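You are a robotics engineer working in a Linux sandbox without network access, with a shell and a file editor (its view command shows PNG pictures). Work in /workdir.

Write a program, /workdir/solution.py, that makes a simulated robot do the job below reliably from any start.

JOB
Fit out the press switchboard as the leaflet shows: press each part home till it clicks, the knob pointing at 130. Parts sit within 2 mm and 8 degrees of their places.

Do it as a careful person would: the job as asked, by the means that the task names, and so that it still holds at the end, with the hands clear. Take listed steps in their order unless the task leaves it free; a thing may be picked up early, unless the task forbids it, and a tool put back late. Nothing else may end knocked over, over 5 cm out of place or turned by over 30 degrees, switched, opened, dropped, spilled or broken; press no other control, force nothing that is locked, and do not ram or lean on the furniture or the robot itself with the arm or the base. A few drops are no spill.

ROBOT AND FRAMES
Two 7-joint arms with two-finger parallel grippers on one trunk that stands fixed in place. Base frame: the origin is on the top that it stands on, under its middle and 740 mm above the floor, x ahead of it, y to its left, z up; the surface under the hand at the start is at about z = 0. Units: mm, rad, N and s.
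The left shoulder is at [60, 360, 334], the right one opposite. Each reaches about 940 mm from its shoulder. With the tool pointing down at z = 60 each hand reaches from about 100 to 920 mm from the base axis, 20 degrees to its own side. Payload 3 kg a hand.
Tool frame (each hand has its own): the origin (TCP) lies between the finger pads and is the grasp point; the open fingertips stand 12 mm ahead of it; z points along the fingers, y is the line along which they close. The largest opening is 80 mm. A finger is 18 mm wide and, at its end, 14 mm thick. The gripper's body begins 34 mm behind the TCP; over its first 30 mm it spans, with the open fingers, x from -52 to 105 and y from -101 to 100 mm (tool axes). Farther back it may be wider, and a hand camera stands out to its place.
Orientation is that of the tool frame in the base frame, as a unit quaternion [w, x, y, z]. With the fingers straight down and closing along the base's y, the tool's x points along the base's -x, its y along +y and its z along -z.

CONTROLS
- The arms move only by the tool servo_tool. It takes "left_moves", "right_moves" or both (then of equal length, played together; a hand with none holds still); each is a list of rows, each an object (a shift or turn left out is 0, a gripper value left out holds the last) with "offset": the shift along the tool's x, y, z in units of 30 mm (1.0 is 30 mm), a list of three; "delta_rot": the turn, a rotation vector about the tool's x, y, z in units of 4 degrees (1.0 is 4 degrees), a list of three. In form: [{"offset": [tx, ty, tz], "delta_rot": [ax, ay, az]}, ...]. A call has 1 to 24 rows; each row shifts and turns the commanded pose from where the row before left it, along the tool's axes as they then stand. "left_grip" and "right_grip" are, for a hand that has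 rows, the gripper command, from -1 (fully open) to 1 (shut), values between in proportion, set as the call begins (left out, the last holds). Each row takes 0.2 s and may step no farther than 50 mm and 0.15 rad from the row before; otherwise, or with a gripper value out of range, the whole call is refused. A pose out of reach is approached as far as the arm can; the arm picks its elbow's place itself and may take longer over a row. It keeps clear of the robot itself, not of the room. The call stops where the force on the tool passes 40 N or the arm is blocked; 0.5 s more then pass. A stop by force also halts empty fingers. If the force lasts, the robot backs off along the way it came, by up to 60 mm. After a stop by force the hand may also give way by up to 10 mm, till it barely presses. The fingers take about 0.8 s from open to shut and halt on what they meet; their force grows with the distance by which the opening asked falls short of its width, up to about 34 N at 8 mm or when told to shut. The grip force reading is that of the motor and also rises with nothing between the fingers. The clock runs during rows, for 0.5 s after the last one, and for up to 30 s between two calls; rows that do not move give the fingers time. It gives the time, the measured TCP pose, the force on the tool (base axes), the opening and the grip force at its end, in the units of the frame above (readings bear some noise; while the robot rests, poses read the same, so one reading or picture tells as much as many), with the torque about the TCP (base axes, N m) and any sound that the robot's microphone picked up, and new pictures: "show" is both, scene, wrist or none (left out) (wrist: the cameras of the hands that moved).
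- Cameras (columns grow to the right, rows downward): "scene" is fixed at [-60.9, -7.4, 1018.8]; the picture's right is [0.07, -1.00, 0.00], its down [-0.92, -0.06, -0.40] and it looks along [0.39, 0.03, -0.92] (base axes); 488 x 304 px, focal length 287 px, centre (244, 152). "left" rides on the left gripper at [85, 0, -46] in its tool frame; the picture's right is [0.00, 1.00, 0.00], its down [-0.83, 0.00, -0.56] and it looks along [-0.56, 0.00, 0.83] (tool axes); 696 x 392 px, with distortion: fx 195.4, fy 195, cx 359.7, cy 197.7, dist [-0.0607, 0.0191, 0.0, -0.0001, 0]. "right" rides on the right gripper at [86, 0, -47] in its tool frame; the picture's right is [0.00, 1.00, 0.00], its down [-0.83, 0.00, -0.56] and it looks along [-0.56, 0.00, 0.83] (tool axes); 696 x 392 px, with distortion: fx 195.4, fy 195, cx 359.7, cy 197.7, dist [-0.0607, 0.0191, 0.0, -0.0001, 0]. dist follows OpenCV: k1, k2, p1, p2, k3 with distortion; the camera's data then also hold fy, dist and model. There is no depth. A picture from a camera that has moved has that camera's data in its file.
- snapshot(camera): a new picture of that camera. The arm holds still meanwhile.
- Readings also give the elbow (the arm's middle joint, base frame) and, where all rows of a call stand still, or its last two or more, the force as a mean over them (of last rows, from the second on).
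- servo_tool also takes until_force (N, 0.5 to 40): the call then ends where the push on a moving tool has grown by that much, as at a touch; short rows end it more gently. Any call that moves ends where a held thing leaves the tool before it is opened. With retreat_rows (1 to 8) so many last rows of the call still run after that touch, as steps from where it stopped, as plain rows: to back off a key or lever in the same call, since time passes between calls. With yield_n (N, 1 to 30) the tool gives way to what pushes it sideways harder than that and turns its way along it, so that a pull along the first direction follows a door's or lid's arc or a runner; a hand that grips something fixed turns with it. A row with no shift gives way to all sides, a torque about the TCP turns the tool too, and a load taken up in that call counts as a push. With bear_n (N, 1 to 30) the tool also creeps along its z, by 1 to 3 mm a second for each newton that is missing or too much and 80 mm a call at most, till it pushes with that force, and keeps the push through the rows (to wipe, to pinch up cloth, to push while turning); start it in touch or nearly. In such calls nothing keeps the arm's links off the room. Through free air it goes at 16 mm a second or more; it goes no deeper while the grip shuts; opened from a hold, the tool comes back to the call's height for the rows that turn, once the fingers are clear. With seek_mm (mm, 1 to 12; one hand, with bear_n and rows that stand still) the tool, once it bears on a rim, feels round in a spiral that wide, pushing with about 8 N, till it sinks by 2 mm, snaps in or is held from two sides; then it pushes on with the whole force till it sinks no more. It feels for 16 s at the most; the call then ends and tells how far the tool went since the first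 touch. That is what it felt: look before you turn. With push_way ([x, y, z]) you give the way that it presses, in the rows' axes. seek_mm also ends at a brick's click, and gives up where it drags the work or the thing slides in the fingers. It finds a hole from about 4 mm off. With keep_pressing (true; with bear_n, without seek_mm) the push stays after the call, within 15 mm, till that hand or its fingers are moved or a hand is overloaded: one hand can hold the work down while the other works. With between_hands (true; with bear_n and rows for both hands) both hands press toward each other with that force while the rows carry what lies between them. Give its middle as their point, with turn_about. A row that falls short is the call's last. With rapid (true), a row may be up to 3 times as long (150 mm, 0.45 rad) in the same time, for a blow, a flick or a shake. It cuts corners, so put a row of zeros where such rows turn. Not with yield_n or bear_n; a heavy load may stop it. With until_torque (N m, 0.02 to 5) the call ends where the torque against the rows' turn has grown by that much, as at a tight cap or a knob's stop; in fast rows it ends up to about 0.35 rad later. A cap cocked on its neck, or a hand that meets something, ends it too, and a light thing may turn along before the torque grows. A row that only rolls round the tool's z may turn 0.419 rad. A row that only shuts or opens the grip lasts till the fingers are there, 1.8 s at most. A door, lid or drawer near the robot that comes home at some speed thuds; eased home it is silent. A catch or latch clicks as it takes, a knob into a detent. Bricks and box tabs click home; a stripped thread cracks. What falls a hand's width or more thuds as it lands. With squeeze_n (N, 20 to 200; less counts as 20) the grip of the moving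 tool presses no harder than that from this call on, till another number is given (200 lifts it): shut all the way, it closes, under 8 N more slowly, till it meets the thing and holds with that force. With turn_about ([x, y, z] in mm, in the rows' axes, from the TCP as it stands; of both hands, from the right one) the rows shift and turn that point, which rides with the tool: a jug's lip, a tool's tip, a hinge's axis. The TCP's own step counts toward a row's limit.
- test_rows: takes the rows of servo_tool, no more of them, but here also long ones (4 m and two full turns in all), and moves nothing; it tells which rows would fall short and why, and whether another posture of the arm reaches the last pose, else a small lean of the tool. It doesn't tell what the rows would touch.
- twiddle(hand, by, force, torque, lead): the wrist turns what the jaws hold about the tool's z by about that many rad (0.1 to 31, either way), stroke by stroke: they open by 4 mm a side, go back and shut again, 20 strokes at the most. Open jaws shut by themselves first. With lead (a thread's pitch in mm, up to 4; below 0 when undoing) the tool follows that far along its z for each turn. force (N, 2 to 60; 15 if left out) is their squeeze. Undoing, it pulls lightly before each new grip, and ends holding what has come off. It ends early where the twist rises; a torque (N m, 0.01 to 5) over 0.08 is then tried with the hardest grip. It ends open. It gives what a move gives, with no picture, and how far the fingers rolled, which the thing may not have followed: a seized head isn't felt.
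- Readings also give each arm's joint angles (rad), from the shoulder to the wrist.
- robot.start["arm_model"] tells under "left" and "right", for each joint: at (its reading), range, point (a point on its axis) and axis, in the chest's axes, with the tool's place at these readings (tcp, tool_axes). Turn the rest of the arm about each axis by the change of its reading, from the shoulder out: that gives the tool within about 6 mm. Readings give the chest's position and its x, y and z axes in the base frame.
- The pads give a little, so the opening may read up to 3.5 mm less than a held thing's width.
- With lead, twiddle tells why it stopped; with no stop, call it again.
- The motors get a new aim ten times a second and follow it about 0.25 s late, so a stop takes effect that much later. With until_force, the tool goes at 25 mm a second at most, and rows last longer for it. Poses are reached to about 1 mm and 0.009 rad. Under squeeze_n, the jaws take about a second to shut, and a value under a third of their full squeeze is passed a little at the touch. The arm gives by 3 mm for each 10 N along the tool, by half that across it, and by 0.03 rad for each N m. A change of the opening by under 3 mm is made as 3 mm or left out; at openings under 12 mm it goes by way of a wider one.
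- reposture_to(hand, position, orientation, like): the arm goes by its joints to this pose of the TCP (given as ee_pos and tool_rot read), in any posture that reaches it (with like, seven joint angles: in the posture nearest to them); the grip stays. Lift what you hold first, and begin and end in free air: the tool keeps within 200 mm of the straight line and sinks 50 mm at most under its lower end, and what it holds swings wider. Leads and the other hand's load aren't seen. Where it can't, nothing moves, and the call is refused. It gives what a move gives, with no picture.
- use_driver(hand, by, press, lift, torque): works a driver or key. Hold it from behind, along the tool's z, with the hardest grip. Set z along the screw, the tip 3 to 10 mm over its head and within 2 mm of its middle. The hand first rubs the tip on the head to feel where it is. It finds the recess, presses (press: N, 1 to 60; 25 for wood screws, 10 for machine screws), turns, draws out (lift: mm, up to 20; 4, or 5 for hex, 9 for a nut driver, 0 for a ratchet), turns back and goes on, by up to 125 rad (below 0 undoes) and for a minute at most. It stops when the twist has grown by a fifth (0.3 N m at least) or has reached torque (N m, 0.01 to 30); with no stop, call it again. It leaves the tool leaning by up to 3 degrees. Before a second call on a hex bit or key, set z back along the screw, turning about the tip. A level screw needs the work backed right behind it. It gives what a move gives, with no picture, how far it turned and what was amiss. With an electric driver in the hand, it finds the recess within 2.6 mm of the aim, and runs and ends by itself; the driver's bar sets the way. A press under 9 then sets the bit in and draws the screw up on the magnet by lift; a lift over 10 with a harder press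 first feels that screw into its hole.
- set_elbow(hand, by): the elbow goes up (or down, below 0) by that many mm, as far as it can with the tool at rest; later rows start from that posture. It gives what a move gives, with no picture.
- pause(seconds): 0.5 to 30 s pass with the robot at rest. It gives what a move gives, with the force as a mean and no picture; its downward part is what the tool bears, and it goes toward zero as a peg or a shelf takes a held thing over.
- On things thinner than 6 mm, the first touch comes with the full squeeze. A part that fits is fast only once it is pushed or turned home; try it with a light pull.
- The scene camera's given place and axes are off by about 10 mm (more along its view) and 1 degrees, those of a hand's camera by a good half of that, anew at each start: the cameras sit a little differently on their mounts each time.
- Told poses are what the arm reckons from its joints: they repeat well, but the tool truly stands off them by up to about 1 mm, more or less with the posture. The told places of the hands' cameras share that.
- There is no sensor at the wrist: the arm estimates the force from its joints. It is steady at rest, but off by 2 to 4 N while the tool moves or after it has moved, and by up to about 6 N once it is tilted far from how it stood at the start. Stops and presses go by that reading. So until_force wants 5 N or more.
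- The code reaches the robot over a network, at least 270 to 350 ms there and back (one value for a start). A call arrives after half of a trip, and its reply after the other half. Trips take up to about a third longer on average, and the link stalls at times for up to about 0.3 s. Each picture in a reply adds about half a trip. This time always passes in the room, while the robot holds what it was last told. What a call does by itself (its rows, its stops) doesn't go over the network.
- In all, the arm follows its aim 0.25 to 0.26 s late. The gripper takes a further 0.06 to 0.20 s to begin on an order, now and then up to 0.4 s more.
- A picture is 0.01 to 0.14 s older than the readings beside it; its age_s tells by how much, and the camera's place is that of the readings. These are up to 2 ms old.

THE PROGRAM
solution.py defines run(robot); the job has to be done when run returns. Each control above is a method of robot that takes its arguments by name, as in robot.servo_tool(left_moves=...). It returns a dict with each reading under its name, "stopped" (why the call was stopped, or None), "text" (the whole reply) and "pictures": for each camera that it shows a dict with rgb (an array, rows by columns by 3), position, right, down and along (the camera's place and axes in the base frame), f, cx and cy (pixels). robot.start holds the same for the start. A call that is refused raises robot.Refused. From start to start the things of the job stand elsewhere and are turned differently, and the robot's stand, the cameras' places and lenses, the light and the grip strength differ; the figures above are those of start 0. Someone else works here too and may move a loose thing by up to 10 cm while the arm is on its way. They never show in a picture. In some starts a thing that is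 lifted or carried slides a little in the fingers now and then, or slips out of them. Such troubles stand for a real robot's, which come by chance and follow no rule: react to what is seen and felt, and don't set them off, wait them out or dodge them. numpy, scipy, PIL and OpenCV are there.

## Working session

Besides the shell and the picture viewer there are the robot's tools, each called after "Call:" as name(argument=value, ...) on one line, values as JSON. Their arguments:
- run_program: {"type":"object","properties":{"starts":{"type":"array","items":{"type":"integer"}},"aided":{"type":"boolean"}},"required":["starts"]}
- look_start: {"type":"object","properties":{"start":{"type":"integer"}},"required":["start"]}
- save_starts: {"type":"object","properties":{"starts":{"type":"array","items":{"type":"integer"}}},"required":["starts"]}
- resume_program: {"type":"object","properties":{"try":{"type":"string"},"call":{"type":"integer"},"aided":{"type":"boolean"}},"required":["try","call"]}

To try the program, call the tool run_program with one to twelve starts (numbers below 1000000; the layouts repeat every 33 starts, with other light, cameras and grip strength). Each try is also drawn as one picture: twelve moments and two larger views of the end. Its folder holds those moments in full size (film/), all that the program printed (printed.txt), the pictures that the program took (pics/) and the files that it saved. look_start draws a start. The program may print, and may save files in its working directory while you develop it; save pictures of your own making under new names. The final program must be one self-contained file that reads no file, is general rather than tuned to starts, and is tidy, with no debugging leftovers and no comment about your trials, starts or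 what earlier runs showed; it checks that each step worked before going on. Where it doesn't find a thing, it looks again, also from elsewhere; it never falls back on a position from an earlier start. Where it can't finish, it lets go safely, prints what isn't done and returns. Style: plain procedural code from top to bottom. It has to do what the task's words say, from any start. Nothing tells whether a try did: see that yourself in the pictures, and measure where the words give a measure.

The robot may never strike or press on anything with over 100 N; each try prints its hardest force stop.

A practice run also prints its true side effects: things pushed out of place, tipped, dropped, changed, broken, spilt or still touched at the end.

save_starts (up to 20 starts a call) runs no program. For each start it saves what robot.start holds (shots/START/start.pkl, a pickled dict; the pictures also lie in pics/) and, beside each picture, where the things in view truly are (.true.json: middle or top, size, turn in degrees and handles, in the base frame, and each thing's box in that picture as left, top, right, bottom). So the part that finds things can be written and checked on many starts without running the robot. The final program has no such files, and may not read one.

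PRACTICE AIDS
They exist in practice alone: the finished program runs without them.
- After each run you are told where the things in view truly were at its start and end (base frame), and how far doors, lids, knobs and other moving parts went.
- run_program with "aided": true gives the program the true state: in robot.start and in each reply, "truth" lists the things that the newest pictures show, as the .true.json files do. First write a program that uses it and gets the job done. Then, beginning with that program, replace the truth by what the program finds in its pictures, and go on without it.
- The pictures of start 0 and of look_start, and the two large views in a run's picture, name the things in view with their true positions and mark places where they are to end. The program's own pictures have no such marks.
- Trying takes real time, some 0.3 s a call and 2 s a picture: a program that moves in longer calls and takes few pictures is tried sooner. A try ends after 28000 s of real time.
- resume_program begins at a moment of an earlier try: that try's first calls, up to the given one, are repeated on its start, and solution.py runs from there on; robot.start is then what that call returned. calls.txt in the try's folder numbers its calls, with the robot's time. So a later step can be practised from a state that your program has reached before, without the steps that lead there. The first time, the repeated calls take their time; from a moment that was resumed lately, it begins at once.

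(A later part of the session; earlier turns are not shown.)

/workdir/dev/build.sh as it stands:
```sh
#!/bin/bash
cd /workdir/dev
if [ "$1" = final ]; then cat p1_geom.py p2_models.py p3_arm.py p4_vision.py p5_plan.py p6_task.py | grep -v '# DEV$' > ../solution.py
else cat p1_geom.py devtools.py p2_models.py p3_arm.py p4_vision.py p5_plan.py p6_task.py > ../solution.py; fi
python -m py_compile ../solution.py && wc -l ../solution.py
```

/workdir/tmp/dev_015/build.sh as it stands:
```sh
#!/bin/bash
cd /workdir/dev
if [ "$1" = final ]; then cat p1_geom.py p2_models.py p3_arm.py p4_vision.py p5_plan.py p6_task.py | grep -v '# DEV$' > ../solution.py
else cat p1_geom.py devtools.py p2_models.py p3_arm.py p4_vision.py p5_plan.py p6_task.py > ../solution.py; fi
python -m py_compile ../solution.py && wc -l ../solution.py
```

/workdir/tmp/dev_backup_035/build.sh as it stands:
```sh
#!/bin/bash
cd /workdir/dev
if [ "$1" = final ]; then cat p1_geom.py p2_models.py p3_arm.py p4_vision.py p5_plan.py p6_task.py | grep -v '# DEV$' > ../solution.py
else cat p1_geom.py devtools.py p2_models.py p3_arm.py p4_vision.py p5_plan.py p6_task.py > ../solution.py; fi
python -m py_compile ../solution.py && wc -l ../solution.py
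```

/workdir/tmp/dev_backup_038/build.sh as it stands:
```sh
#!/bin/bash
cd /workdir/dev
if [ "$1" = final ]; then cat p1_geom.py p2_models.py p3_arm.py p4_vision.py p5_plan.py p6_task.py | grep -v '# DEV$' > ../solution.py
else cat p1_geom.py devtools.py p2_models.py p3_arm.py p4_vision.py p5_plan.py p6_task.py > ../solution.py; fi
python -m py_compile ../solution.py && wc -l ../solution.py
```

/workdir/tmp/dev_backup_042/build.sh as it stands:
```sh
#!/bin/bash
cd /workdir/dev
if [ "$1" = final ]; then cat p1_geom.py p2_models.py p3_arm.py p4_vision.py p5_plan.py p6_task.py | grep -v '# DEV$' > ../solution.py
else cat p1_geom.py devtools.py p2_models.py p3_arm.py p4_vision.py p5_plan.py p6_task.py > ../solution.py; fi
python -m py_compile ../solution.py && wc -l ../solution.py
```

Call:
run_program(starts=[300,301,302,303,304,305,306,307,308,309,310,311])

```text
start 300: the program ran to its end; ended at 966 s after 491 calls; force stops 0; side effects: none; picture: runs/044_start300/film.png
truly, at the start (base frame, mm): fuse carrier middle [271.0, 416.0, 24.0], turned -119.0 degrees; heater relay middle [475.0, 403.0, 27.0], turned 100.0 degrees; press timer middle [402.0, 419.0, 34.0], turned 91.0 degrees; red pilot lamp middle [285.0, -288.0, 23.0], turned -28.0 degrees; green pilot lamp middle [230.0, -342.0, 11.0], turned -117.0 degrees; heat knob middle [311.0, -151.0, 22.0], turned 16.0 degrees; terminal cover middle [444.0, -133.0, 23.0], turned 136.0 degrees; switchboard leaflet middle [621.0, -82.0, 133.0], turned -90.0 degrees; blue work shorts middle [626.0, 419.0, 33.0], its own corners (two of the hem, then the upper outer ends) [[574.0, 428.0, 1.0], [579.0, 311.0, 1.0], [687.0, 297.0, 3.0], [714.0, 446.0, 3.0]], the middle of its top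 edge [642.0, 341.0, 1.0], 18% lying open; press switchboard middle [365.0, 80.0, 41.0], turned -90.0 degrees; electrical parts board middle [365.0, 80.0, 13.0], turned -90.0 degrees
truly, at the end (base frame, mm): fuse carrier middle [405.0, 142.0, 75.0], turned 90.0 degrees; fuse carrier middle [405.0, 192.0, 74.0], turned 90.0 degrees; heater relay middle [410.0, 70.0, 82.0], turned -90.0 degrees; press timer middle [410.0, -12.0, 89.0], turned -90.0 degrees; red pilot lamp middle [317.0, 192.0, 70.0], turned -94.0 degrees; green pilot lamp middle [317.0, 142.0, 70.0], turned -90.0 degrees; heat knob middle [313.0, 70.0, 65.0], turned -91.0 degrees; terminal cover middle [313.0, -12.0, 63.0], turned -90.0 degrees
All parts have clicked home.

start 301: the program ran to its end; ended at 1051 s after 526 calls; force stops 0; side effects: none; picture: runs/044_start301/film.png
truly, at the start (base frame, mm): fuse carrier middle [289.0, 312.0, 24.0], turned -161.0 degrees; heater relay middle [390.0, 327.0, 27.0], turned 17.0 degrees; press timer middle [374.0, 187.0, 34.0], turned 174.0 degrees; red pilot lamp middle [282.0, -396.0, 23.0], turned 150.0 degrees; green pilot lamp middle [244.0, -345.0, 23.0], turned 37.0 degrees; heat knob middle [261.0, -295.0, 22.0], turned 111.0 degrees; terminal cover middle [408.0, -288.0, 23.0], turned 20.0 degrees; switchboard leaflet middle [624.0, -243.0, 133.0], turned -90.0 degrees; press switchboard middle [365.0, -20.0, 41.0], turned -90.0 degrees; blue work shorts middle [626.0, 320.0, 33.0], its own corners (two of the hem, then the upper outer ends) [[573.0, 328.0, 1.0], [578.0, 211.0, 1.0], [687.0, 197.0, 3.0], [714.0, 346.0, 3.0]], the middle of its top edge [642.0, 242.0, 1.0], 18% lying open; electrical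 parts board middle [365.0, -20.0, 13.0], turned -90.0 degrees
truly, at the end (base frame, mm): fuse carrier middle [405.0, 42.0, 74.0], turned 90.0 degrees; fuse carrier middle [405.0, 92.0, 74.0], turned -90.0 degrees; heater relay middle [410.0, -30.0, 82.0], turned -90.0 degrees; press timer middle [410.0, -112.0, 89.0], turned -90.0 degrees; red pilot lamp middle [317.0, 92.0, 70.0], turned -131.0 degrees; heat knob middle [313.0, -30.0, 65.0], turned -90.0 degrees; terminal cover middle [313.0, -112.0, 63.0], turned 91.0 degrees
All parts have clicked home.

start 302: the program ran to its end; ended at 1688 s after 829 calls; force stops 0; side effects: none; picture: runs/044_start302/film.png
truly, at the start (base frame, mm): fuse carrier middle [186.0, -100.0, 24.0], turned -79.0 degrees; fuse carrier middle [385.0, -33.0, 22.0], turned 56.0 degrees; heater relay middle [296.0, -246.0, 28.0], turned -48.0 degrees; press timer middle [193.0, -194.0, 34.0], turned 163.0 degrees; red pilot lamp middle [200.0, -625.0, 23.0], turned -57.0 degrees; green pilot lamp middle [255.0, -728.0, 23.0], turned -23.0 degrees; heat knob middle [163.0, -772.0, 17.0], turned -157.0 degrees; terminal cover middle [325.0, -680.0, 23.0], turned 148.0 degrees; blue work shorts middle [576.0, -81.0, 33.0], its own corners (two of the hem, then the upper outer ends) [[524.0, -72.0, 1.0], [529.0, -189.0, 1.0], [637.0, -203.0, 3.0], [664.0, -54.0, 3.0]], the middle of its top edge [592.0, -159.0, 1.0], 18% lying open
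truly, at the end (base frame, mm): fuse carrier middle [356.0, -358.0, 74.0], turned 90.0 degrees; fuse carrier middle [356.0, -308.0, 74.0], turned -90.0 degrees; heater relay middle [360.0, -430.0, 82.0], turned -90.0 degrees; press timer middle [360.0, -512.0, 89.0], turned -90.0 degrees; red pilot lamp middle [267.0, -308.0, 70.0], turned -140.0 degrees; green pilot lamp middle [267.0, -358.0, 70.0], turned 87.0 degrees; heat knob middle [263.0, -430.0, 65.0], turned -89.0 degrees; terminal cover middle [263.0, -512.0, 63.0], turned -90.0 degrees
All parts have clicked home.

start 303: the program ran to its end; ended at 1306 s after 655 calls; force stops 1, the hardest at 40 N; side effects: none; picture: runs/044_start303/film.png
truly, at the start (base frame, mm): fuse carrier middle [206.0, 244.0, 12.0], turned 0.0 degrees; fuse carrier middle [260.0, 384.0, 24.0], turned -63.0 degrees; heater relay middle [411.0, 477.0, 22.0], turned 90.0 degrees; press timer middle [372.0, 298.0, 34.0], turned 99.0 degrees; red pilot lamp middle [272.0, -92.0, 23.0], turned 129.0 degrees; green pilot lamp middle [239.0, -213.0, 23.0], turned 71.0 degrees; heat knob middle [242.0, -320.0, 16.0], turned 176.0 degrees; terminal cover middle [404.0, -111.0, 23.0], turned -122.0 degrees; switchboard leaflet middle [623.0, -151.0, 133.0], turned -90.0 degrees; blue work shorts middle [626.0, 419.0, 33.0], its own corners (two of the hem, then the upper outer ends) [[574.0, 428.0, 1.0], [579.0, 311.0, 1.0], [687.0, 297.0, 3.0], [714.0, 446.0, 3.0]], the middle of its top edge [642.0, 341.0, 1.0], 18% lying open; press switchboard middle [365.0, 80.0, 41.0], turned -90.0 degrees
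truly, at the end (base frame, mm): fuse carrier middle [406.0, 142.0, 74.0], turned 90.0 degrees; fuse carrier middle [406.0, 192.0, 74.0], turned -90.0 degrees; heater relay middle [410.0, 70.0, 82.0], turned -90.0 degrees; press timer middle [410.0, -12.0, 89.0], turned -90.0 degrees; red pilot lamp middle [317.0, 192.0, 70.0], turned -150.0 degrees; green pilot lamp middle [317.0, 142.0, 70.0], turned -125.0 degrees; heat knob middle [313.0, 70.0, 65.0], turned -90.0 degrees; terminal cover middle [313.0, -12.0, 63.0], turned 90.0 degrees
All parts have clicked home.

start 304: the program ran to its end; ended at 855 s after 425 calls; force stops 1, the hardest at 40 N; side effects: none; picture: runs/044_start304/film.png
truly, at the start (base frame, mm): fuse carrier middle [327.0, 4.0, 24.0], turned -62.0 degrees; fuse carrier middle [361.0, -156.0, 24.0], turned 9.0 degrees; heater relay middle [248.0, -178.0, 27.0], turned 168.0 degrees; press timer middle [425.0, -160.0, 49.0], turned -90.0 degrees; red pilot lamp middle [237.0, -611.0, 23.0], turned 139.0 degrees; green pilot lamp middle [262.0, -811.0, 11.0], turned 40.0 degrees; heat knob middle [288.0, -659.0, 22.0], turned -32.0 degrees; terminal cover middle [463.0, -594.0, 23.0], turned -174.0 degrees; blue work shorts middle [626.0, -30.0, 33.0], its own corners (two of the hem, then the upper outer ends) [[574.0, -22.0, 1.0], [579.0, -139.0, 1.0], [687.0, -153.0, 3.0], [714.0, -4.0, 3.0]], the middle of its top edge [642.0, -108.0, 1.0], 18% lying open; press switchboard middle [365.0, -370.0, 41.0], turned -90.0 degrees; switchboard leaflet middle [617.0, -587.0, 133.0], turned -91.0 degrees; electrical parts board middle [365.0, -370.0, 13.0], turned -90.0 degrees; green tray middle [380.0,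 292.0, 20.0], turned -90.0 degrees
truly, at the end (base frame, mm): fuse carrier middle [406.0, -308.0, 74.0], turned 90.0 degrees; fuse carrier middle [405.0, -258.0, 74.0], turned 90.0 degrees; heater relay middle [410.0, -380.0, 82.0], turned -90.0 degrees; press timer middle [410.0, -462.0, 89.0], turned -90.0 degrees; red pilot lamp middle [317.0, -258.0, 70.0], turned 88.0 degrees; green pilot lamp middle [317.0, -308.0, 70.0], turned 14.0 degrees; heat knob middle [313.0, -380.0, 65.0], turned -90.0 degrees; terminal cover middle [313.0, -462.0, 63.0], turned 90.0 degrees
All parts have clicked home.

start 305: the program ran to its end; ended at 1234 s after 607 calls; force stops 0; side effects: none; picture: runs/044_start305/film.png
truly, at the start (base frame, mm): fuse carrier middle [401.0, -12.0, 24.0], turned -109.0 degrees; fuse carrier middle [230.0, -133.0, 26.0], turned 92.0 degrees; heater relay middle [337.0, -41.0, 28.0], turned 167.0 degrees; press timer middle [425.0, -152.0, 34.0], turned 15.0 degrees; red pilot lamp middle [232.0, -607.0, 23.0], turned -73.0 degrees; green pilot lamp middle [186.0, -798.0, 11.0], turned 98.0 degrees; heat knob middle [204.0, -694.0, 22.0], turned 116.0 degrees; terminal cover middle [316.0, -626.0, 23.0], turned 22.0 degrees; blue work shorts middle [576.0, -31.0, 33.0], its own corners (two of the hem, then the upper outer ends) [[524.0, -22.0, 1.0], [529.0, -139.0, 1.0], [637.0, -153.0, 3.0], [664.0, -4.0, 3.0]], the middle of its top edge [592.0, -109.0, 1.0], 18% lying open
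truly, at the end (base frame, mm): fuse carrier middle [356.0, -258.0, 74.0], turned 90.0 degrees; fuse carrier middle [356.0, -308.0, 74.0], turned -90.0 degrees; heater relay middle [360.0, -380.0, 82.0], turned -90.0 degrees; press timer middle [361.0, -462.0, 89.0], turned -90.0 degrees; red pilot lamp middle [267.0, -258.0, 70.0], turned 80.0 degrees; green pilot lamp middle [267.0, -308.0, 70.0], turned -86.0 degrees; heat knob middle [263.0, -380.0, 65.0], turned -89.0 degrees; terminal cover middle [263.0, -462.0, 63.0], turned 90.0 degrees; wooden stacking cup middle [260.0, 640.0, 17.0], turned -90.0 degrees
All parts have clicked home.

start 306: the program ran to its end; ended at 1183 s after 566 calls; force stops 0; side effects: none; picture: runs/044_start306/film.png
truly, at the start (base frame, mm): fuse carrier middle [206.0, 117.0, 19.0], turned -128.0 degrees; heater relay middle [351.0, 454.0, 27.0], turned 108.0 degrees; press timer middle [425.0, 290.0, 49.0], turned -90.0 degrees; green pilot lamp middle [310.0, -222.0, 23.0], turned -167.0 degrees; heat knob middle [253.0, -312.0, 16.0], turned 44.0 degrees; terminal cover middle [387.0, -157.0, 23.0], turned 28.0 degrees; switchboard leaflet middle [626.0, -122.0, 133.0], turned -89.0 degrees; blue work shorts middle [626.0, 420.0, 33.0], its own corners (two of the hem, then the upper outer ends) [[573.0, 428.0, 1.0], [578.0, 311.0, 1.0], [687.0, 297.0, 3.0], [714.0, 446.0, 3.0]], the middle of its top edge [642.0, 342.0, 1.0], 18% lying open; press switchboard middle [365.0, 80.0, 41.0], turned -90.0 degrees; electrical parts board middle [365.0, 80.0, 13.0], turned -90.0 degrees
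truly, at the end (base frame, mm): fuse carrier middle [405.0, 192.0, 74.0], turned 90.0 degrees; fuse carrier middle [405.0, 142.0, 74.0], turned 90.0 degrees; heater relay middle [410.0, 70.0, 82.0], turned -90.0 degrees; press timer middle [410.0, -12.0, 89.0], turned -90.0 degrees; red pilot lamp middle [317.0, 192.0, 70.0], turned -114.0 degrees; green pilot lamp middle [317.0, 142.0, 70.0], turned -130.0 degrees; heat knob middle [313.0, 70.0, 65.0], turned -90.0 degrees; terminal cover middle [313.0, -12.0, 63.0], turned 90.0 degrees
All parts have clicked home.

start 307: the program ran to its end; ended at 1093 s after 509 calls; force stops 0; side effects: none; picture: runs/044_start307/film.png
truly, at the start (base frame, mm): fuse carrier middle [419.0, -269.0, 35.0], turned -154.0 degrees; fuse carrier middle [204.0, -537.0, 19.0], turned 162.0 degrees; heater relay middle [443.0, -91.0, 27.0], turned 91.0 degrees; press timer middle [202.0, -395.0, 29.0], turned -180.0 degrees; red pilot lamp middle [145.0, -864.0, 11.0], turned -138.0 degrees; green pilot lamp middle [262.0, -658.0, 23.0], turned 50.0 degrees; heat knob middle [313.0, -880.0, 10.0], turned -61.0 degrees; terminal cover middle [347.0, -733.0, 23.0], turned -153.0 degrees; blue work shorts middle [626.0, -130.0, 33.0], its own corners (two of the hem, then the upper outer ends) [[574.0, -122.0, 1.0], [579.0, -239.0, 1.0], [687.0, -253.0, 3.0], [714.0, -104.0, 3.0]], the middle of its top edge [643.0, -208.0, 1.0], 18% lying open; green tray middle [380.0, 192.0, 20.0], turned -90.0 degrees
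truly, at the end (base frame, mm): fuse carrier middle [377.0, -297.0, 24.0], turned 54.0 degrees; fuse carrier middle [407.0, -409.0, 74.0], turned 90.0 degrees; heater relay middle [430.0, -59.0, 18.0], turned 99.0 degrees; press timer middle [202.0, -395.0, 29.0], turned 180.0 degrees; red pilot lamp middle [145.0, -864.0, 11.0], turned -138.0 degrees; green pilot lamp middle [263.0, -659.0, 23.0], turned 50.0 degrees; heat knob middle [313.0, -880.0, 10.0], turned -61.0 degrees; terminal cover middle [348.0, -734.0, 23.0], turned -153.0 degrees
Not done: fuse, relay, timer, red lamp, green lamp, knob, cover

start 308: the program ran to its end; ended at 1740 s after 884 calls; force stops 1, the hardest at 40 N; side effects: none; picture: runs/044_start308/film.png
truly, at the start (base frame, mm): fuse carrier middle [207.0, 287.0, 19.0], turned -131.0 degrees; fuse carrier middle [209.0, 394.0, 20.0], turned 140.0 degrees; heater relay middle [283.0, 245.0, 27.0], turned -178.0 degrees; press timer middle [409.0, 453.0, 34.0], turned 77.0 degrees; red pilot lamp middle [238.0, -343.0, 11.0], turned -29.0 degrees; green pilot lamp middle [275.0, -260.0, 23.0], turned 156.0 degrees; heat knob middle [299.0, -335.0, 10.0], turned -88.0 degrees; terminal cover middle [361.0, -148.0, 23.0], turned -166.0 degrees; switchboard leaflet middle [613.0, -143.0, 133.0], turned -90.0 degrees; blue work shorts middle [626.0, 420.0, 33.0], its own corners (two of the hem, then the upper outer ends) [[573.0, 428.0, 1.0], [578.0, 311.0, 1.0], [687.0, 297.0, 3.0], [714.0, 446.0, 3.0]], the middle of its top edge [642.0, 342.0, 1.0], 18% lying open; press switchboard middle [365.0, 80.0, 41.0], turned -90.0 degrees; electrical parts board middle [365.0, 80.0, 13.0], turned -90.0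 degrees
truly, at the end (base frame, mm): fuse carrier middle [405.0, 142.0, 74.0], turned 90.0 degrees; fuse carrier middle [405.0, 192.0, 74.0], turned 90.0 degrees; heater relay middle [410.0, 70.0, 82.0], turned -90.0 degrees; press timer middle [410.0, -12.0, 89.0], turned -90.0 degrees; red pilot lamp middle [317.0, 192.0, 70.0], turned 103.0 degrees; green pilot lamp middle [317.0, 142.0, 70.0], turned 145.0 degrees; heat knob middle [313.0, 70.0, 65.0], turned -91.0 degrees; terminal cover middle [313.0, -12.0, 63.0], turned -90.0 degrees
All parts have clicked home.

start 309: the program ran to its end; ended at 1147 s after 572 calls; force stops 0; side effects: none; picture: runs/044_start309/film.png
truly, at the start (base frame, mm): fuse carrier middle [428.0, 453.0, 24.0], turned 115.0 degrees; fuse carrier middle [201.0, -23.0, 19.0], turned -170.0 degrees; heater relay middle [235.0, 187.0, 27.0], turned -174.0 degrees; press timer middle [335.0, 457.0, 34.0], turned 98.0 degrees; red pilot lamp middle [185.0, -246.0, 11.0], turned 173.0 degrees; green pilot lamp middle [248.0, -220.0, 23.0], turned -16.0 degrees; heat knob middle [264.0, -310.0, 17.0], turned -72.0 degrees; terminal cover middle [425.0, -105.0, 23.0], turned -73.0 degrees; switchboard leaflet middle [626.0, -173.0, 133.0], turned -90.0 degrees; blue work shorts middle [626.0, 419.0, 33.0], its own corners (two of the hem, then the upper outer ends) [[574.0, 428.0, 1.0], [579.0, 311.0, 1.0], [687.0, 297.0, 3.0], [714.0, 446.0, 3.0]], the middle of its top edge [642.0, 341.0, 1.0], 18% lying open; press switchboard middle [365.0, 80.0, 41.0], turned -90.0 degrees; electrical parts board middle [365.0, 80.0, 13.0], turned -90.0 degrees
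truly, at the end (base frame, mm): fuse carrier middle [405.0, 142.0, 74.0], turned 90.0 degrees; fuse carrier middle [405.0, 192.0, 74.0], turned -90.0 degrees; heater relay middle [410.0, 70.0, 82.0], turned -90.0 degrees; press timer middle [410.0, -12.0, 89.0], turned -90.0 degrees; red pilot lamp middle [317.0, 192.0, 70.0], turned -85.0 degrees; green pilot lamp middle [317.0, 142.0, 70.0], turned -144.0 degrees; heat knob middle [313.0, 70.0, 65.0], turned -90.0 degrees; terminal cover middle [313.0, -12.0, 63.0], turned 90.0 degrees
All parts have clicked home.

start 310: the program ran to its end; ended at 1000 s after 487 calls; force stops 0; side effects: none; picture: runs/044_start310/film.png
truly, at the start (base frame, mm): fuse carrier middle [372.0, 268.0, 24.0], turned -103.0 degrees; fuse carrier middle [209.0, -20.0, 12.0], turned -174.0 degrees; heater relay middle [234.0, 162.0, 27.0], turned 159.0 degrees; press timer middle [412.0, 346.0, 34.0], turned 73.0 degrees; red pilot lamp middle [292.0, -191.0, 23.0], turned -21.0 degrees; green pilot lamp middle [241.0, -358.0, 23.0], turned 23.0 degrees; heat knob middle [262.0, -270.0, 22.0], turned 171.0 degrees; terminal cover middle [349.0, -276.0, 23.0], turned -76.0 degrees; switchboard leaflet middle [621.0, -198.0, 133.0], turned -93.0 degrees; blue work shorts middle [626.0, 319.0, 33.0], its own corners (two of the hem, then the upper outer ends) [[574.0, 328.0, 1.0], [579.0, 211.0, 1.0], [687.0, 197.0, 3.0], [714.0, 346.0, 3.0]], the middle of its top edge [642.0, 241.0, 1.0], 18% lying open; press switchboard middle [365.0, -20.0, 41.0], turned -90.0 degrees; electrical parts board middle [365.0, -20.0, 13.0], turned -90.0 degrees
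truly, at the end (base frame, mm): fuse carrier middle [405.0, 92.0, 74.0], turned 90.0 degrees; fuse carrier middle [405.0, 42.0, 74.0], turned 90.0 degrees; heater relay middle [409.0, -30.0, 82.0], turned -90.0 degrees; press timer middle [409.0, -112.0, 89.0], turned -90.0 degrees; red pilot lamp middle [317.0, 93.0, 70.0], turned -126.0 degrees; green pilot lamp middle [317.0, 43.0, 70.0], turned 110.0 degrees; heat knob middle [312.0, -29.0, 65.0], turned -90.0 degrees; terminal cover middle [312.0, -111.0, 63.0], turned -91.0 degrees
All parts have clicked home.

start 311: the program ran to its end; ended at 991 s after 484 calls; force stops 0; side effects: none; picture: runs/044_start311/film.png
truly, at the start (base frame, mm): fuse carrier middle [212.0, 230.0, 12.0], turned -180.0 degrees; fuse carrier middle [384.0, 251.0, 24.0], turned 80.0 degrees; heater relay middle [239.0, 364.0, 27.0], turned -163.0 degrees; press timer middle [467.0, 322.0, 34.0], turned 85.0 degrees; red pilot lamp middle [231.0, -203.0, 23.0], turned 112.0 degrees; green pilot lamp middle [147.0, 5.0, 11.0], turned -94.0 degrees; heat knob middle [239.0, -276.0, 22.0], turned 14.0 degrees; terminal cover middle [354.0, -141.0, 23.0], turned -144.0 degrees; switchboard leaflet middle [619.0, -144.0, 133.0], turned -89.0 degrees; blue work shorts middle [626.0, 420.0, 33.0], its own corners (two of the hem, then the upper outer ends) [[573.0, 428.0, 1.0], [578.0, 311.0, 1.0], [687.0, 297.0, 3.0], [714.0, 446.0, 3.0]], the middle of its top edge [642.0, 342.0, 1.0], 18% lying open; press switchboard middle [365.0, 80.0, 41.0], turned -90.0 degrees; electrical parts board middle [365.0, 80.0, 13.0], turned -90.0 degrees
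truly, at the end (base frame, mm): fuse carrier middle [406.0, 192.0, 74.0], turned 90.0 degrees; fuse carrier middle [406.0, 142.0, 74.0], turned 90.0 degrees; heater relay middle [410.0, 70.0, 82.0], turned -90.0 degrees; press timer middle [410.0, -12.0, 89.0], turned -90.0 degrees; red pilot lamp middle [317.0, 192.0, 70.0], turned -140.0 degrees; green pilot lamp middle [317.0, 142.0, 70.0], turned 38.0 degrees; heat knob middle [313.0, 70.0, 65.0], turned -90.0 degrees; terminal cover middle [313.0, -12.0, 63.0], turned -90.0 degrees
All parts have clicked home.
```

```bash
cd /workdir
ls runs/044_start307 runs/044_start307/film; ls runs/044_start307/pics | wc -l; cat runs/044_start307/printed.txt; tail -5 runs/044_start307/calls.txt | cut -c1-200; ls runs/044_start301/film; dev/build.sh
```

```text
runs/044_start307:
calls.txt
film
film.png
pics
printed.txt
solution.py

runs/044_start307/film:
00_0s.png
01_39s.png
02_86s.png
03_130s.png
04_184s.png
05_274s.png
06_340s.png
07_474s.png
08_668s.png
09_825s.png
10_967s.png
11_1093s.png
280
Not done: fuse, relay, timer, red lamp, green lamp, knob, cover
505 1081.0 s reposture_to
506 1084.9 s reposture_to
507 1087.6 s reposture_to
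508 1087.9 s snapshot
509 1093.0 s reposture_to
00_0s.png
01_37s.png
02_74s.png
03_112s.png
04_162s.png
05_254s.png
06_339s.png
07_469s.png
08_646s.png
09_801s.png
10_936s.png
11_1051s.png
2196 ../solution.py
```

View /workdir/runs/044_start301/film.png

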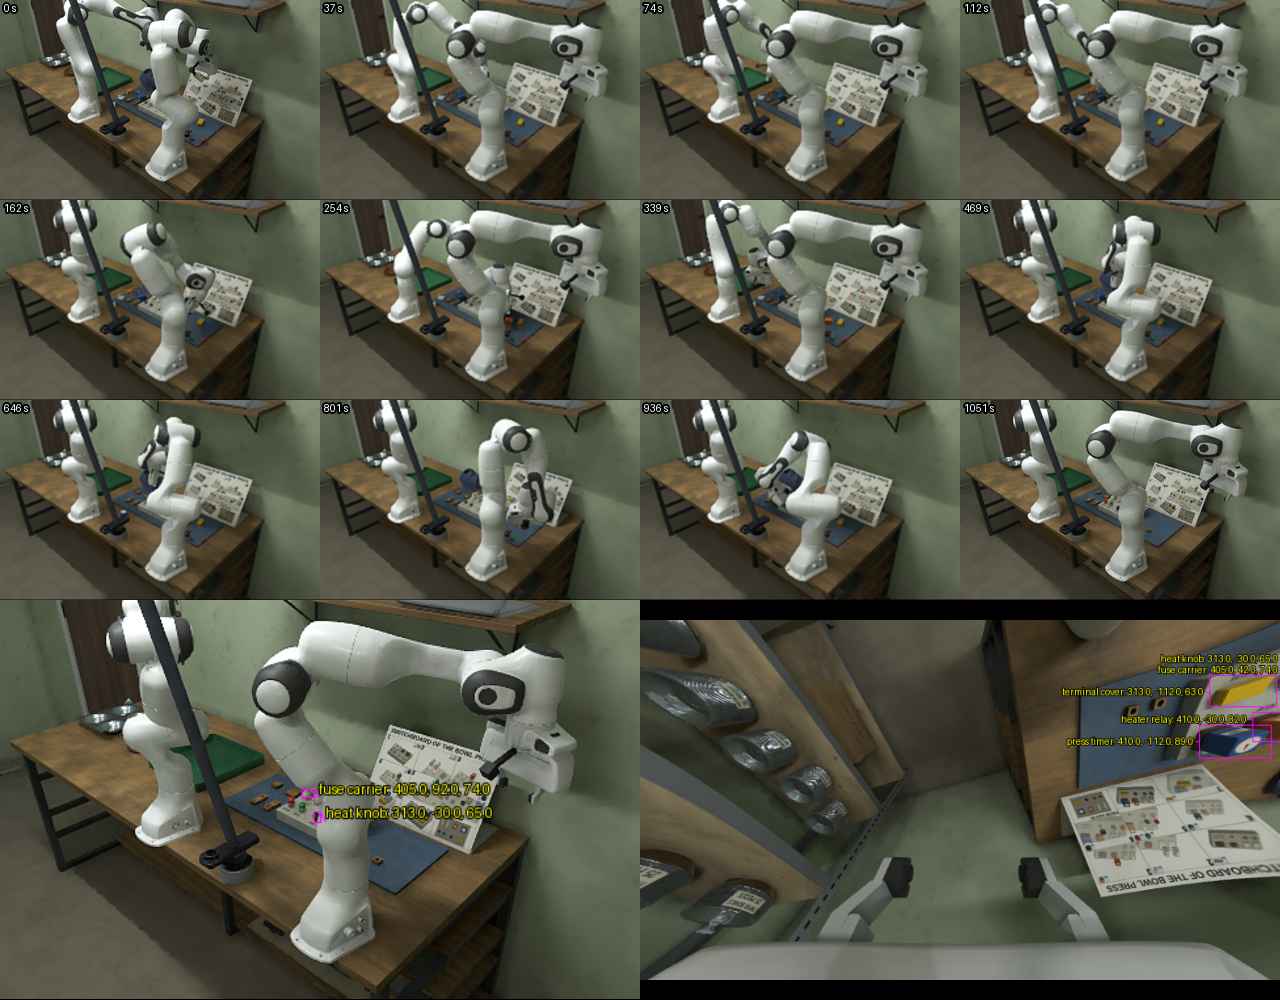

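Call:
run_program(starts=[307,340,373,406])

```text
start 307: the program ran to its end; ended at 1088 s after 531 calls; force stops 0; side effects: none; picture: runs/045_start307/film.png
truly, at the start (base frame, mm): fuse carrier middle [419.0, -269.0, 35.0], turned -154.0 degrees; fuse carrier middle [204.0, -537.0, 19.0], turned 162.0 degrees; heater relay middle [443.0, -91.0, 27.0], turned 91.0 degrees; press timer middle [202.0, -395.0, 29.0], turned -180.0 degrees; red pilot lamp middle [145.0, -864.0, 11.0], turned -138.0 degrees; green pilot lamp middle [262.0, -658.0, 23.0], turned 50.0 degrees; heat knob middle [313.0, -880.0, 10.0], turned -61.0 degrees; terminal cover middle [347.0, -733.0, 23.0], turned -153.0 degrees; blue work shorts middle [626.0, -130.0, 33.0], its own corners (two of the hem, then the upper outer ends) [[574.0, -122.0, 1.0], [579.0, -239.0, 1.0], [687.0, -253.0, 3.0], [714.0, -104.0, 3.0]], the middle of its top edge [643.0, -208.0, 1.0], 18% lying open; green tray middle [380.0, 192.0, 20.0], turned -90.0 degrees
truly, at the end (base frame, mm): fuse carrier middle [407.0, -409.0, 74.0], turned 90.0 degrees; fuse carrier middle [408.0, -359.0, 74.0], turned -90.0 degrees; heater relay middle [412.0, -481.0, 82.0], turned -90.0 degrees; press timer middle [412.0, -563.0, 89.0], turned -90.0 degrees; red pilot lamp middle [319.0, -359.0, 70.0], turned -120.0 degrees; green pilot lamp middle [319.0, -409.0, 70.0], turned -121.0 degrees; heat knob middle [315.0, -481.0, 65.0], turned -90.0 degrees; terminal cover middle [315.0, -563.0, 63.0], turned -90.0 degrees; pressed foil bowl middle [303.0, 791.0, 17.0], turned -90.0 degrees
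All parts have clicked home.

start 340: the program ran to its end; ended at 1054 s after 512 calls; force stops 0; side effects: none; picture: runs/045_start340/film.png
truly, at the start (base frame, mm): fuse carrier middle [419.0, -269.0, 35.0], turned -154.0 degrees; fuse carrier middle [204.0, -537.0, 19.0], turned 162.0 degrees; heater relay middle [443.0, -91.0, 27.0], turned 91.0 degrees; press timer middle [202.0, -395.0, 29.0], turned -180.0 degrees; red pilot lamp middle [145.0, -864.0, 11.0], turned -138.0 degrees; green pilot lamp middle [262.0, -658.0, 23.0], turned 50.0 degrees; heat knob middle [313.0, -880.0, 10.0], turned -61.0 degrees; terminal cover middle [347.0, -733.0, 23.0], turned -153.0 degrees; blue work shorts middle [626.0, -130.0, 33.0], its own corners (two of the hem, then the upper outer ends) [[574.0, -122.0, 1.0], [579.0, -239.0, 1.0], [687.0, -253.0, 3.0], [714.0, -104.0, 3.0]], the middle of its top edge [643.0, -208.0, 1.0], 18% lying open; green tray middle [380.0, 192.0, 20.0], turned -90.0 degrees
truly, at the end (base frame, mm): fuse carrier middle [404.0, -409.0, 74.0], turned -90.0 degrees; fuse carrier middle [404.0, -359.0, 74.0], turned -90.0 degrees; heater relay middle [409.0, -481.0, 82.0], turned -90.0 degrees; press timer middle [410.0, -563.0, 89.0], turned -90.0 degrees; red pilot lamp middle [316.0, -359.0, 70.0], turned -134.0 degrees; green pilot lamp middle [316.0, -409.0, 70.0], turned -141.0 degrees; heat knob middle [312.0, -481.0, 65.0], turned -89.0 degrees; terminal cover middle [312.0, -563.0, 63.0], turned -90.0 degrees; pressed foil bowl middle [303.0, 791.0, 17.0], turned -90.0 degrees
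All parts have clicked home.

start 373: the program ran to its end; ended at 1102 s after 559 calls; force stops 0; side effects: none; picture: runs/045_start373/film.png
truly, at the start (base frame, mm): fuse carrier middle [419.0, -269.0, 35.0], turned -154.0 degrees; fuse carrier middle [204.0, -537.0, 19.0], turned 162.0 degrees; heater relay middle [443.0, -91.0, 27.0], turned 91.0 degrees; press timer middle [202.0, -395.0, 29.0], turned -180.0 degrees; red pilot lamp middle [145.0, -864.0, 11.0], turned -138.0 degrees; green pilot lamp middle [262.0, -658.0, 23.0], turned 50.0 degrees; heat knob middle [313.0, -880.0, 10.0], turned -61.0 degrees; terminal cover middle [347.0, -733.0, 23.0], turned -153.0 degrees; blue work shorts middle [626.0, -130.0, 33.0], its own corners (two of the hem, then the upper outer ends) [[574.0, -122.0, 1.0], [579.0, -239.0, 1.0], [687.0, -253.0, 3.0], [714.0, -104.0, 3.0]], the middle of its top edge [643.0, -208.0, 1.0], 18% lying open
truly, at the end (base frame, mm): fuse carrier middle [404.0, -408.0, 74.0], turned -90.0 degrees; fuse carrier middle [404.0, -358.0, 74.0], turned -90.0 degrees; heater relay middle [409.0, -480.0, 82.0], turned -90.0 degrees; press timer middle [409.0, -562.0, 89.0], turned -90.0 degrees; red pilot lamp middle [316.0, -359.0, 70.0], turned -130.0 degrees; green pilot lamp middle [316.0, -409.0, 70.0], turned 89.0 degrees; heat knob middle [312.0, -481.0, 65.0], turned -90.0 degrees; terminal cover middle [312.0, -563.0, 63.0], turned -89.0 degrees; pressed foil bowl middle [303.0, 791.0, 17.0], turned -90.0 degrees
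All parts have clicked home.

start 406: the program ran to its end; ended at 988 s after 502 calls; force stops 0; side effects: none; picture: runs/045_start406/film.png
truly, at the start (base frame, mm): fuse carrier middle [419.0, -269.0, 35.0], turned -154.0 degrees; fuse carrier middle [204.0, -537.0, 19.0], turned 162.0 degrees; heater relay middle [443.0, -91.0, 27.0], turned 91.0 degrees; press timer middle [202.0, -395.0, 29.0], turned -180.0 degrees; red pilot lamp middle [145.0, -864.0, 11.0], turned -138.0 degrees; green pilot lamp middle [262.0, -658.0, 23.0], turned 50.0 degrees; heat knob middle [313.0, -880.0, 10.0], turned -61.0 degrees; terminal cover middle [347.0, -733.0, 23.0], turned -153.0 degrees; blue work shorts middle [626.0, -130.0, 33.0], its own corners (two of the hem, then the upper outer ends) [[574.0, -122.0, 1.0], [579.0, -239.0, 1.0], [687.0, -253.0, 3.0], [714.0, -104.0, 3.0]], the middle of its top edge [643.0, -208.0, 1.0], 18% lying open; green tray middle [380.0, 192.0, 20.0], turned -90.0 degrees
truly, at the end (base frame, mm): fuse carrier middle [405.0, -408.0, 74.0], turned -90.0 degrees; fuse carrier middle [405.0, -358.0, 74.0], turned -90.0 degrees; heater relay middle [409.0, -480.0, 82.0], turned -90.0 degrees; press timer middle [410.0, -562.0, 89.0], turned -90.0 degrees; red pilot lamp middle [316.0, -359.0, 70.0], turned -121.0 degrees; green pilot lamp middle [316.0, -409.0, 70.0], turned 65.0 degrees; heat knob middle [312.0, -481.0, 65.0], turned -90.0 degrees; terminal cover middle [313.0, -563.0, 63.0], turned -90.0 degrees; pressed foil bowl middle [303.0, 791.0, 17.0], turned -90.0 degrees
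All parts have clicked home.
```

```bash
cd /workdir; python - <<'E'
import re,itertools
L=[l.split(None,3) for l in open('runs/044_start307/calls.txt') if re.match(r'\d+ ',l)]
code={'reposture_to':'r','snapshot':'S','servo_tool':'m','test_rows':'t'}
s='';last=-100
for n,t,_,k in L:
    if float(t)-last>60: s+='\n%4s %5.0f '%(n,float(t)); last=float(t)
    s+=code.get(k.split()[0].strip(':'),'?')
print(s)
E
ls runs/044_start307/pics | grep png | tr '\n' ' ' | cut -c1-2500; sed -n 150,153p runs/044_start307/calls.txt | cut -c1-300
```

```text
   1     2 mrrrrSrrSrSrSrSrSrrrSrSrrSrrSrS
  32    64 rSrrrSrSrrSrSrrSrrSrrSrrSr
  58   126 rSrrSrSrSrrSrSrrSrSrSrrrSrSrrSrSrrS
  93   188 rrSrSrrSmrrtSmmmmmmmmmmmm
 118   249 mmmmmmmmmmmmmmmmmmmmmmmmmmmrmSr
 149   310 rSrrSrrSrSrSrrrSrrrSrSrrrSr
 176   371 rSmrrtrtrtmrrrtSmmmmmmmr
 200   432 rmSrSrSmrrtSmmrrSrSrrrS
 223   493 mrrrtSmmmmmmrrrrrrtmmmmrSrSrS
 252   554 mrrtSmmmmmrrrrrrrrtSmmmmmmrrtm
 282   614 mmmmrrrtSmmmrmSrSrrSmrr
 305   675 tSmmmmmrmSrrSrrrSrrSrSrrSrSrSrS
 336   738 rrrmSrSrSrrSrSrrrSrrSrrrSrrSrS
 366   799 rrSrrrSrSrSrrSrrrSrrrSrrSrrS
 394   860 rSrSrSrrrSrSrSrrSrSrrrSrrSrrrSrrS
 427   924 rSrrSrrrSrSrSrrSrrrSrrrSrrSr
 455   985 rSrSrSrSrrrSrSrSrSrSrrrSrrSrrrSr
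 487  1047 rSrSrrSrrrSrSrSrrSrrrSr
000_left.png 000_right.png 000_scene.png 008_right.png 012_right.png 014_right.png 017_right.png 019_right.png 022_right.png 027_left.png 030_left.png 034_left.png 037_left.png 040_left.png 042_left.png 048_right.png 050_right.png 054_right.png 057_right.png 061_right.png 065_right.png 068_right.png 072_right.png 076_right.png 080_right.png 082_right.png 085_right.png 088_right.png 091_right.png 094_right.png 097_right.png 099_right.png 104_right.png 106_right.png 110_right.png 112_right.png 116_right.png 119_right.png 121_right.png 125_right.png 131_right.png 179_right.png 182_right.png 185_right.png 189_right.png 191_right.png 193_right.png 198_left.png 202_right.png 204_right.png 209_right.png 212_right.png 228_right.png 240_right.png 242_right.png 244_right.png 250_right.png 255_right.png 257_right.png 262_right.png 269_right.png 289_right.png 291_right.png 293_right.png 298_right.png 314_right.png 335_left.png 341_left.png 343_left.png 346_left.png 352_left.png 360_left.png 363_left.png 368_left.png 371_left.png 373_left.png 376_left.png 378_left.png 380_left.png 382_left.png 388_right.png 390_right.png 392_right.png 395_right.png 397_right.png 401_right.png 404_right.png 409_right.png 412_right.png 414_right.png 417_right.png 421_right.png 423_right.png 425_right.png 428_right.png 433_right.png 437_right.png 440_right.png 443_right.png 445_right.png 447_right.png 449_right.png 454_right.png 456_right.png 458_right.png 461_right.png 463_right.png 467_right.png 470_right.png 474_right.png 478_right.png 480_right.png 483_right.png 487_right.png 489_right.png 491_right.png 494_right.png 498_right.png 503_right.png 506_right.png 509_right.png 511_right.png 513_right.png 515_right.png 519_right.png 521_right.png 523_right.png 525_right.png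 528_right.png 532_right.png 535_right.png 539_right.png 542_right.png 544_right.png 547_right.png 551_right.png 553_right.png 556_right.png 559_right.png 563_right.png 
150 310.4 s snapshot
151 313.6 s reposture_to
152 316.2 s reposture_to
153 316.5 s snapshot
```

```bash
cd /workdir; python - <<'E'
import cv2,numpy as np,glob
names=['314_right','335_left','341_left','343_left','346_left','352_left','360_left','363_left','368_left','371_left','373_left','376_left']
ims=[]
for n in names:
    im=cv2.imread('runs/044_start307/pics/%s.png'%n); im=(255*(im/255)**0.8).astype(np.uint8); cv2.putText(im,n,(3,16),0,.6,(0,255,255),2); ims.append(im)
im=np.vstack([np.hstack(ims[i:i+3]) for i in range(0,12,3)])
cv2.imwrite('tmp/a.png',cv2.resize(im,None,fx=0.86,fy=0.86,interpolation=cv2.INTER_AREA))
E
```

```text
(no output)
```

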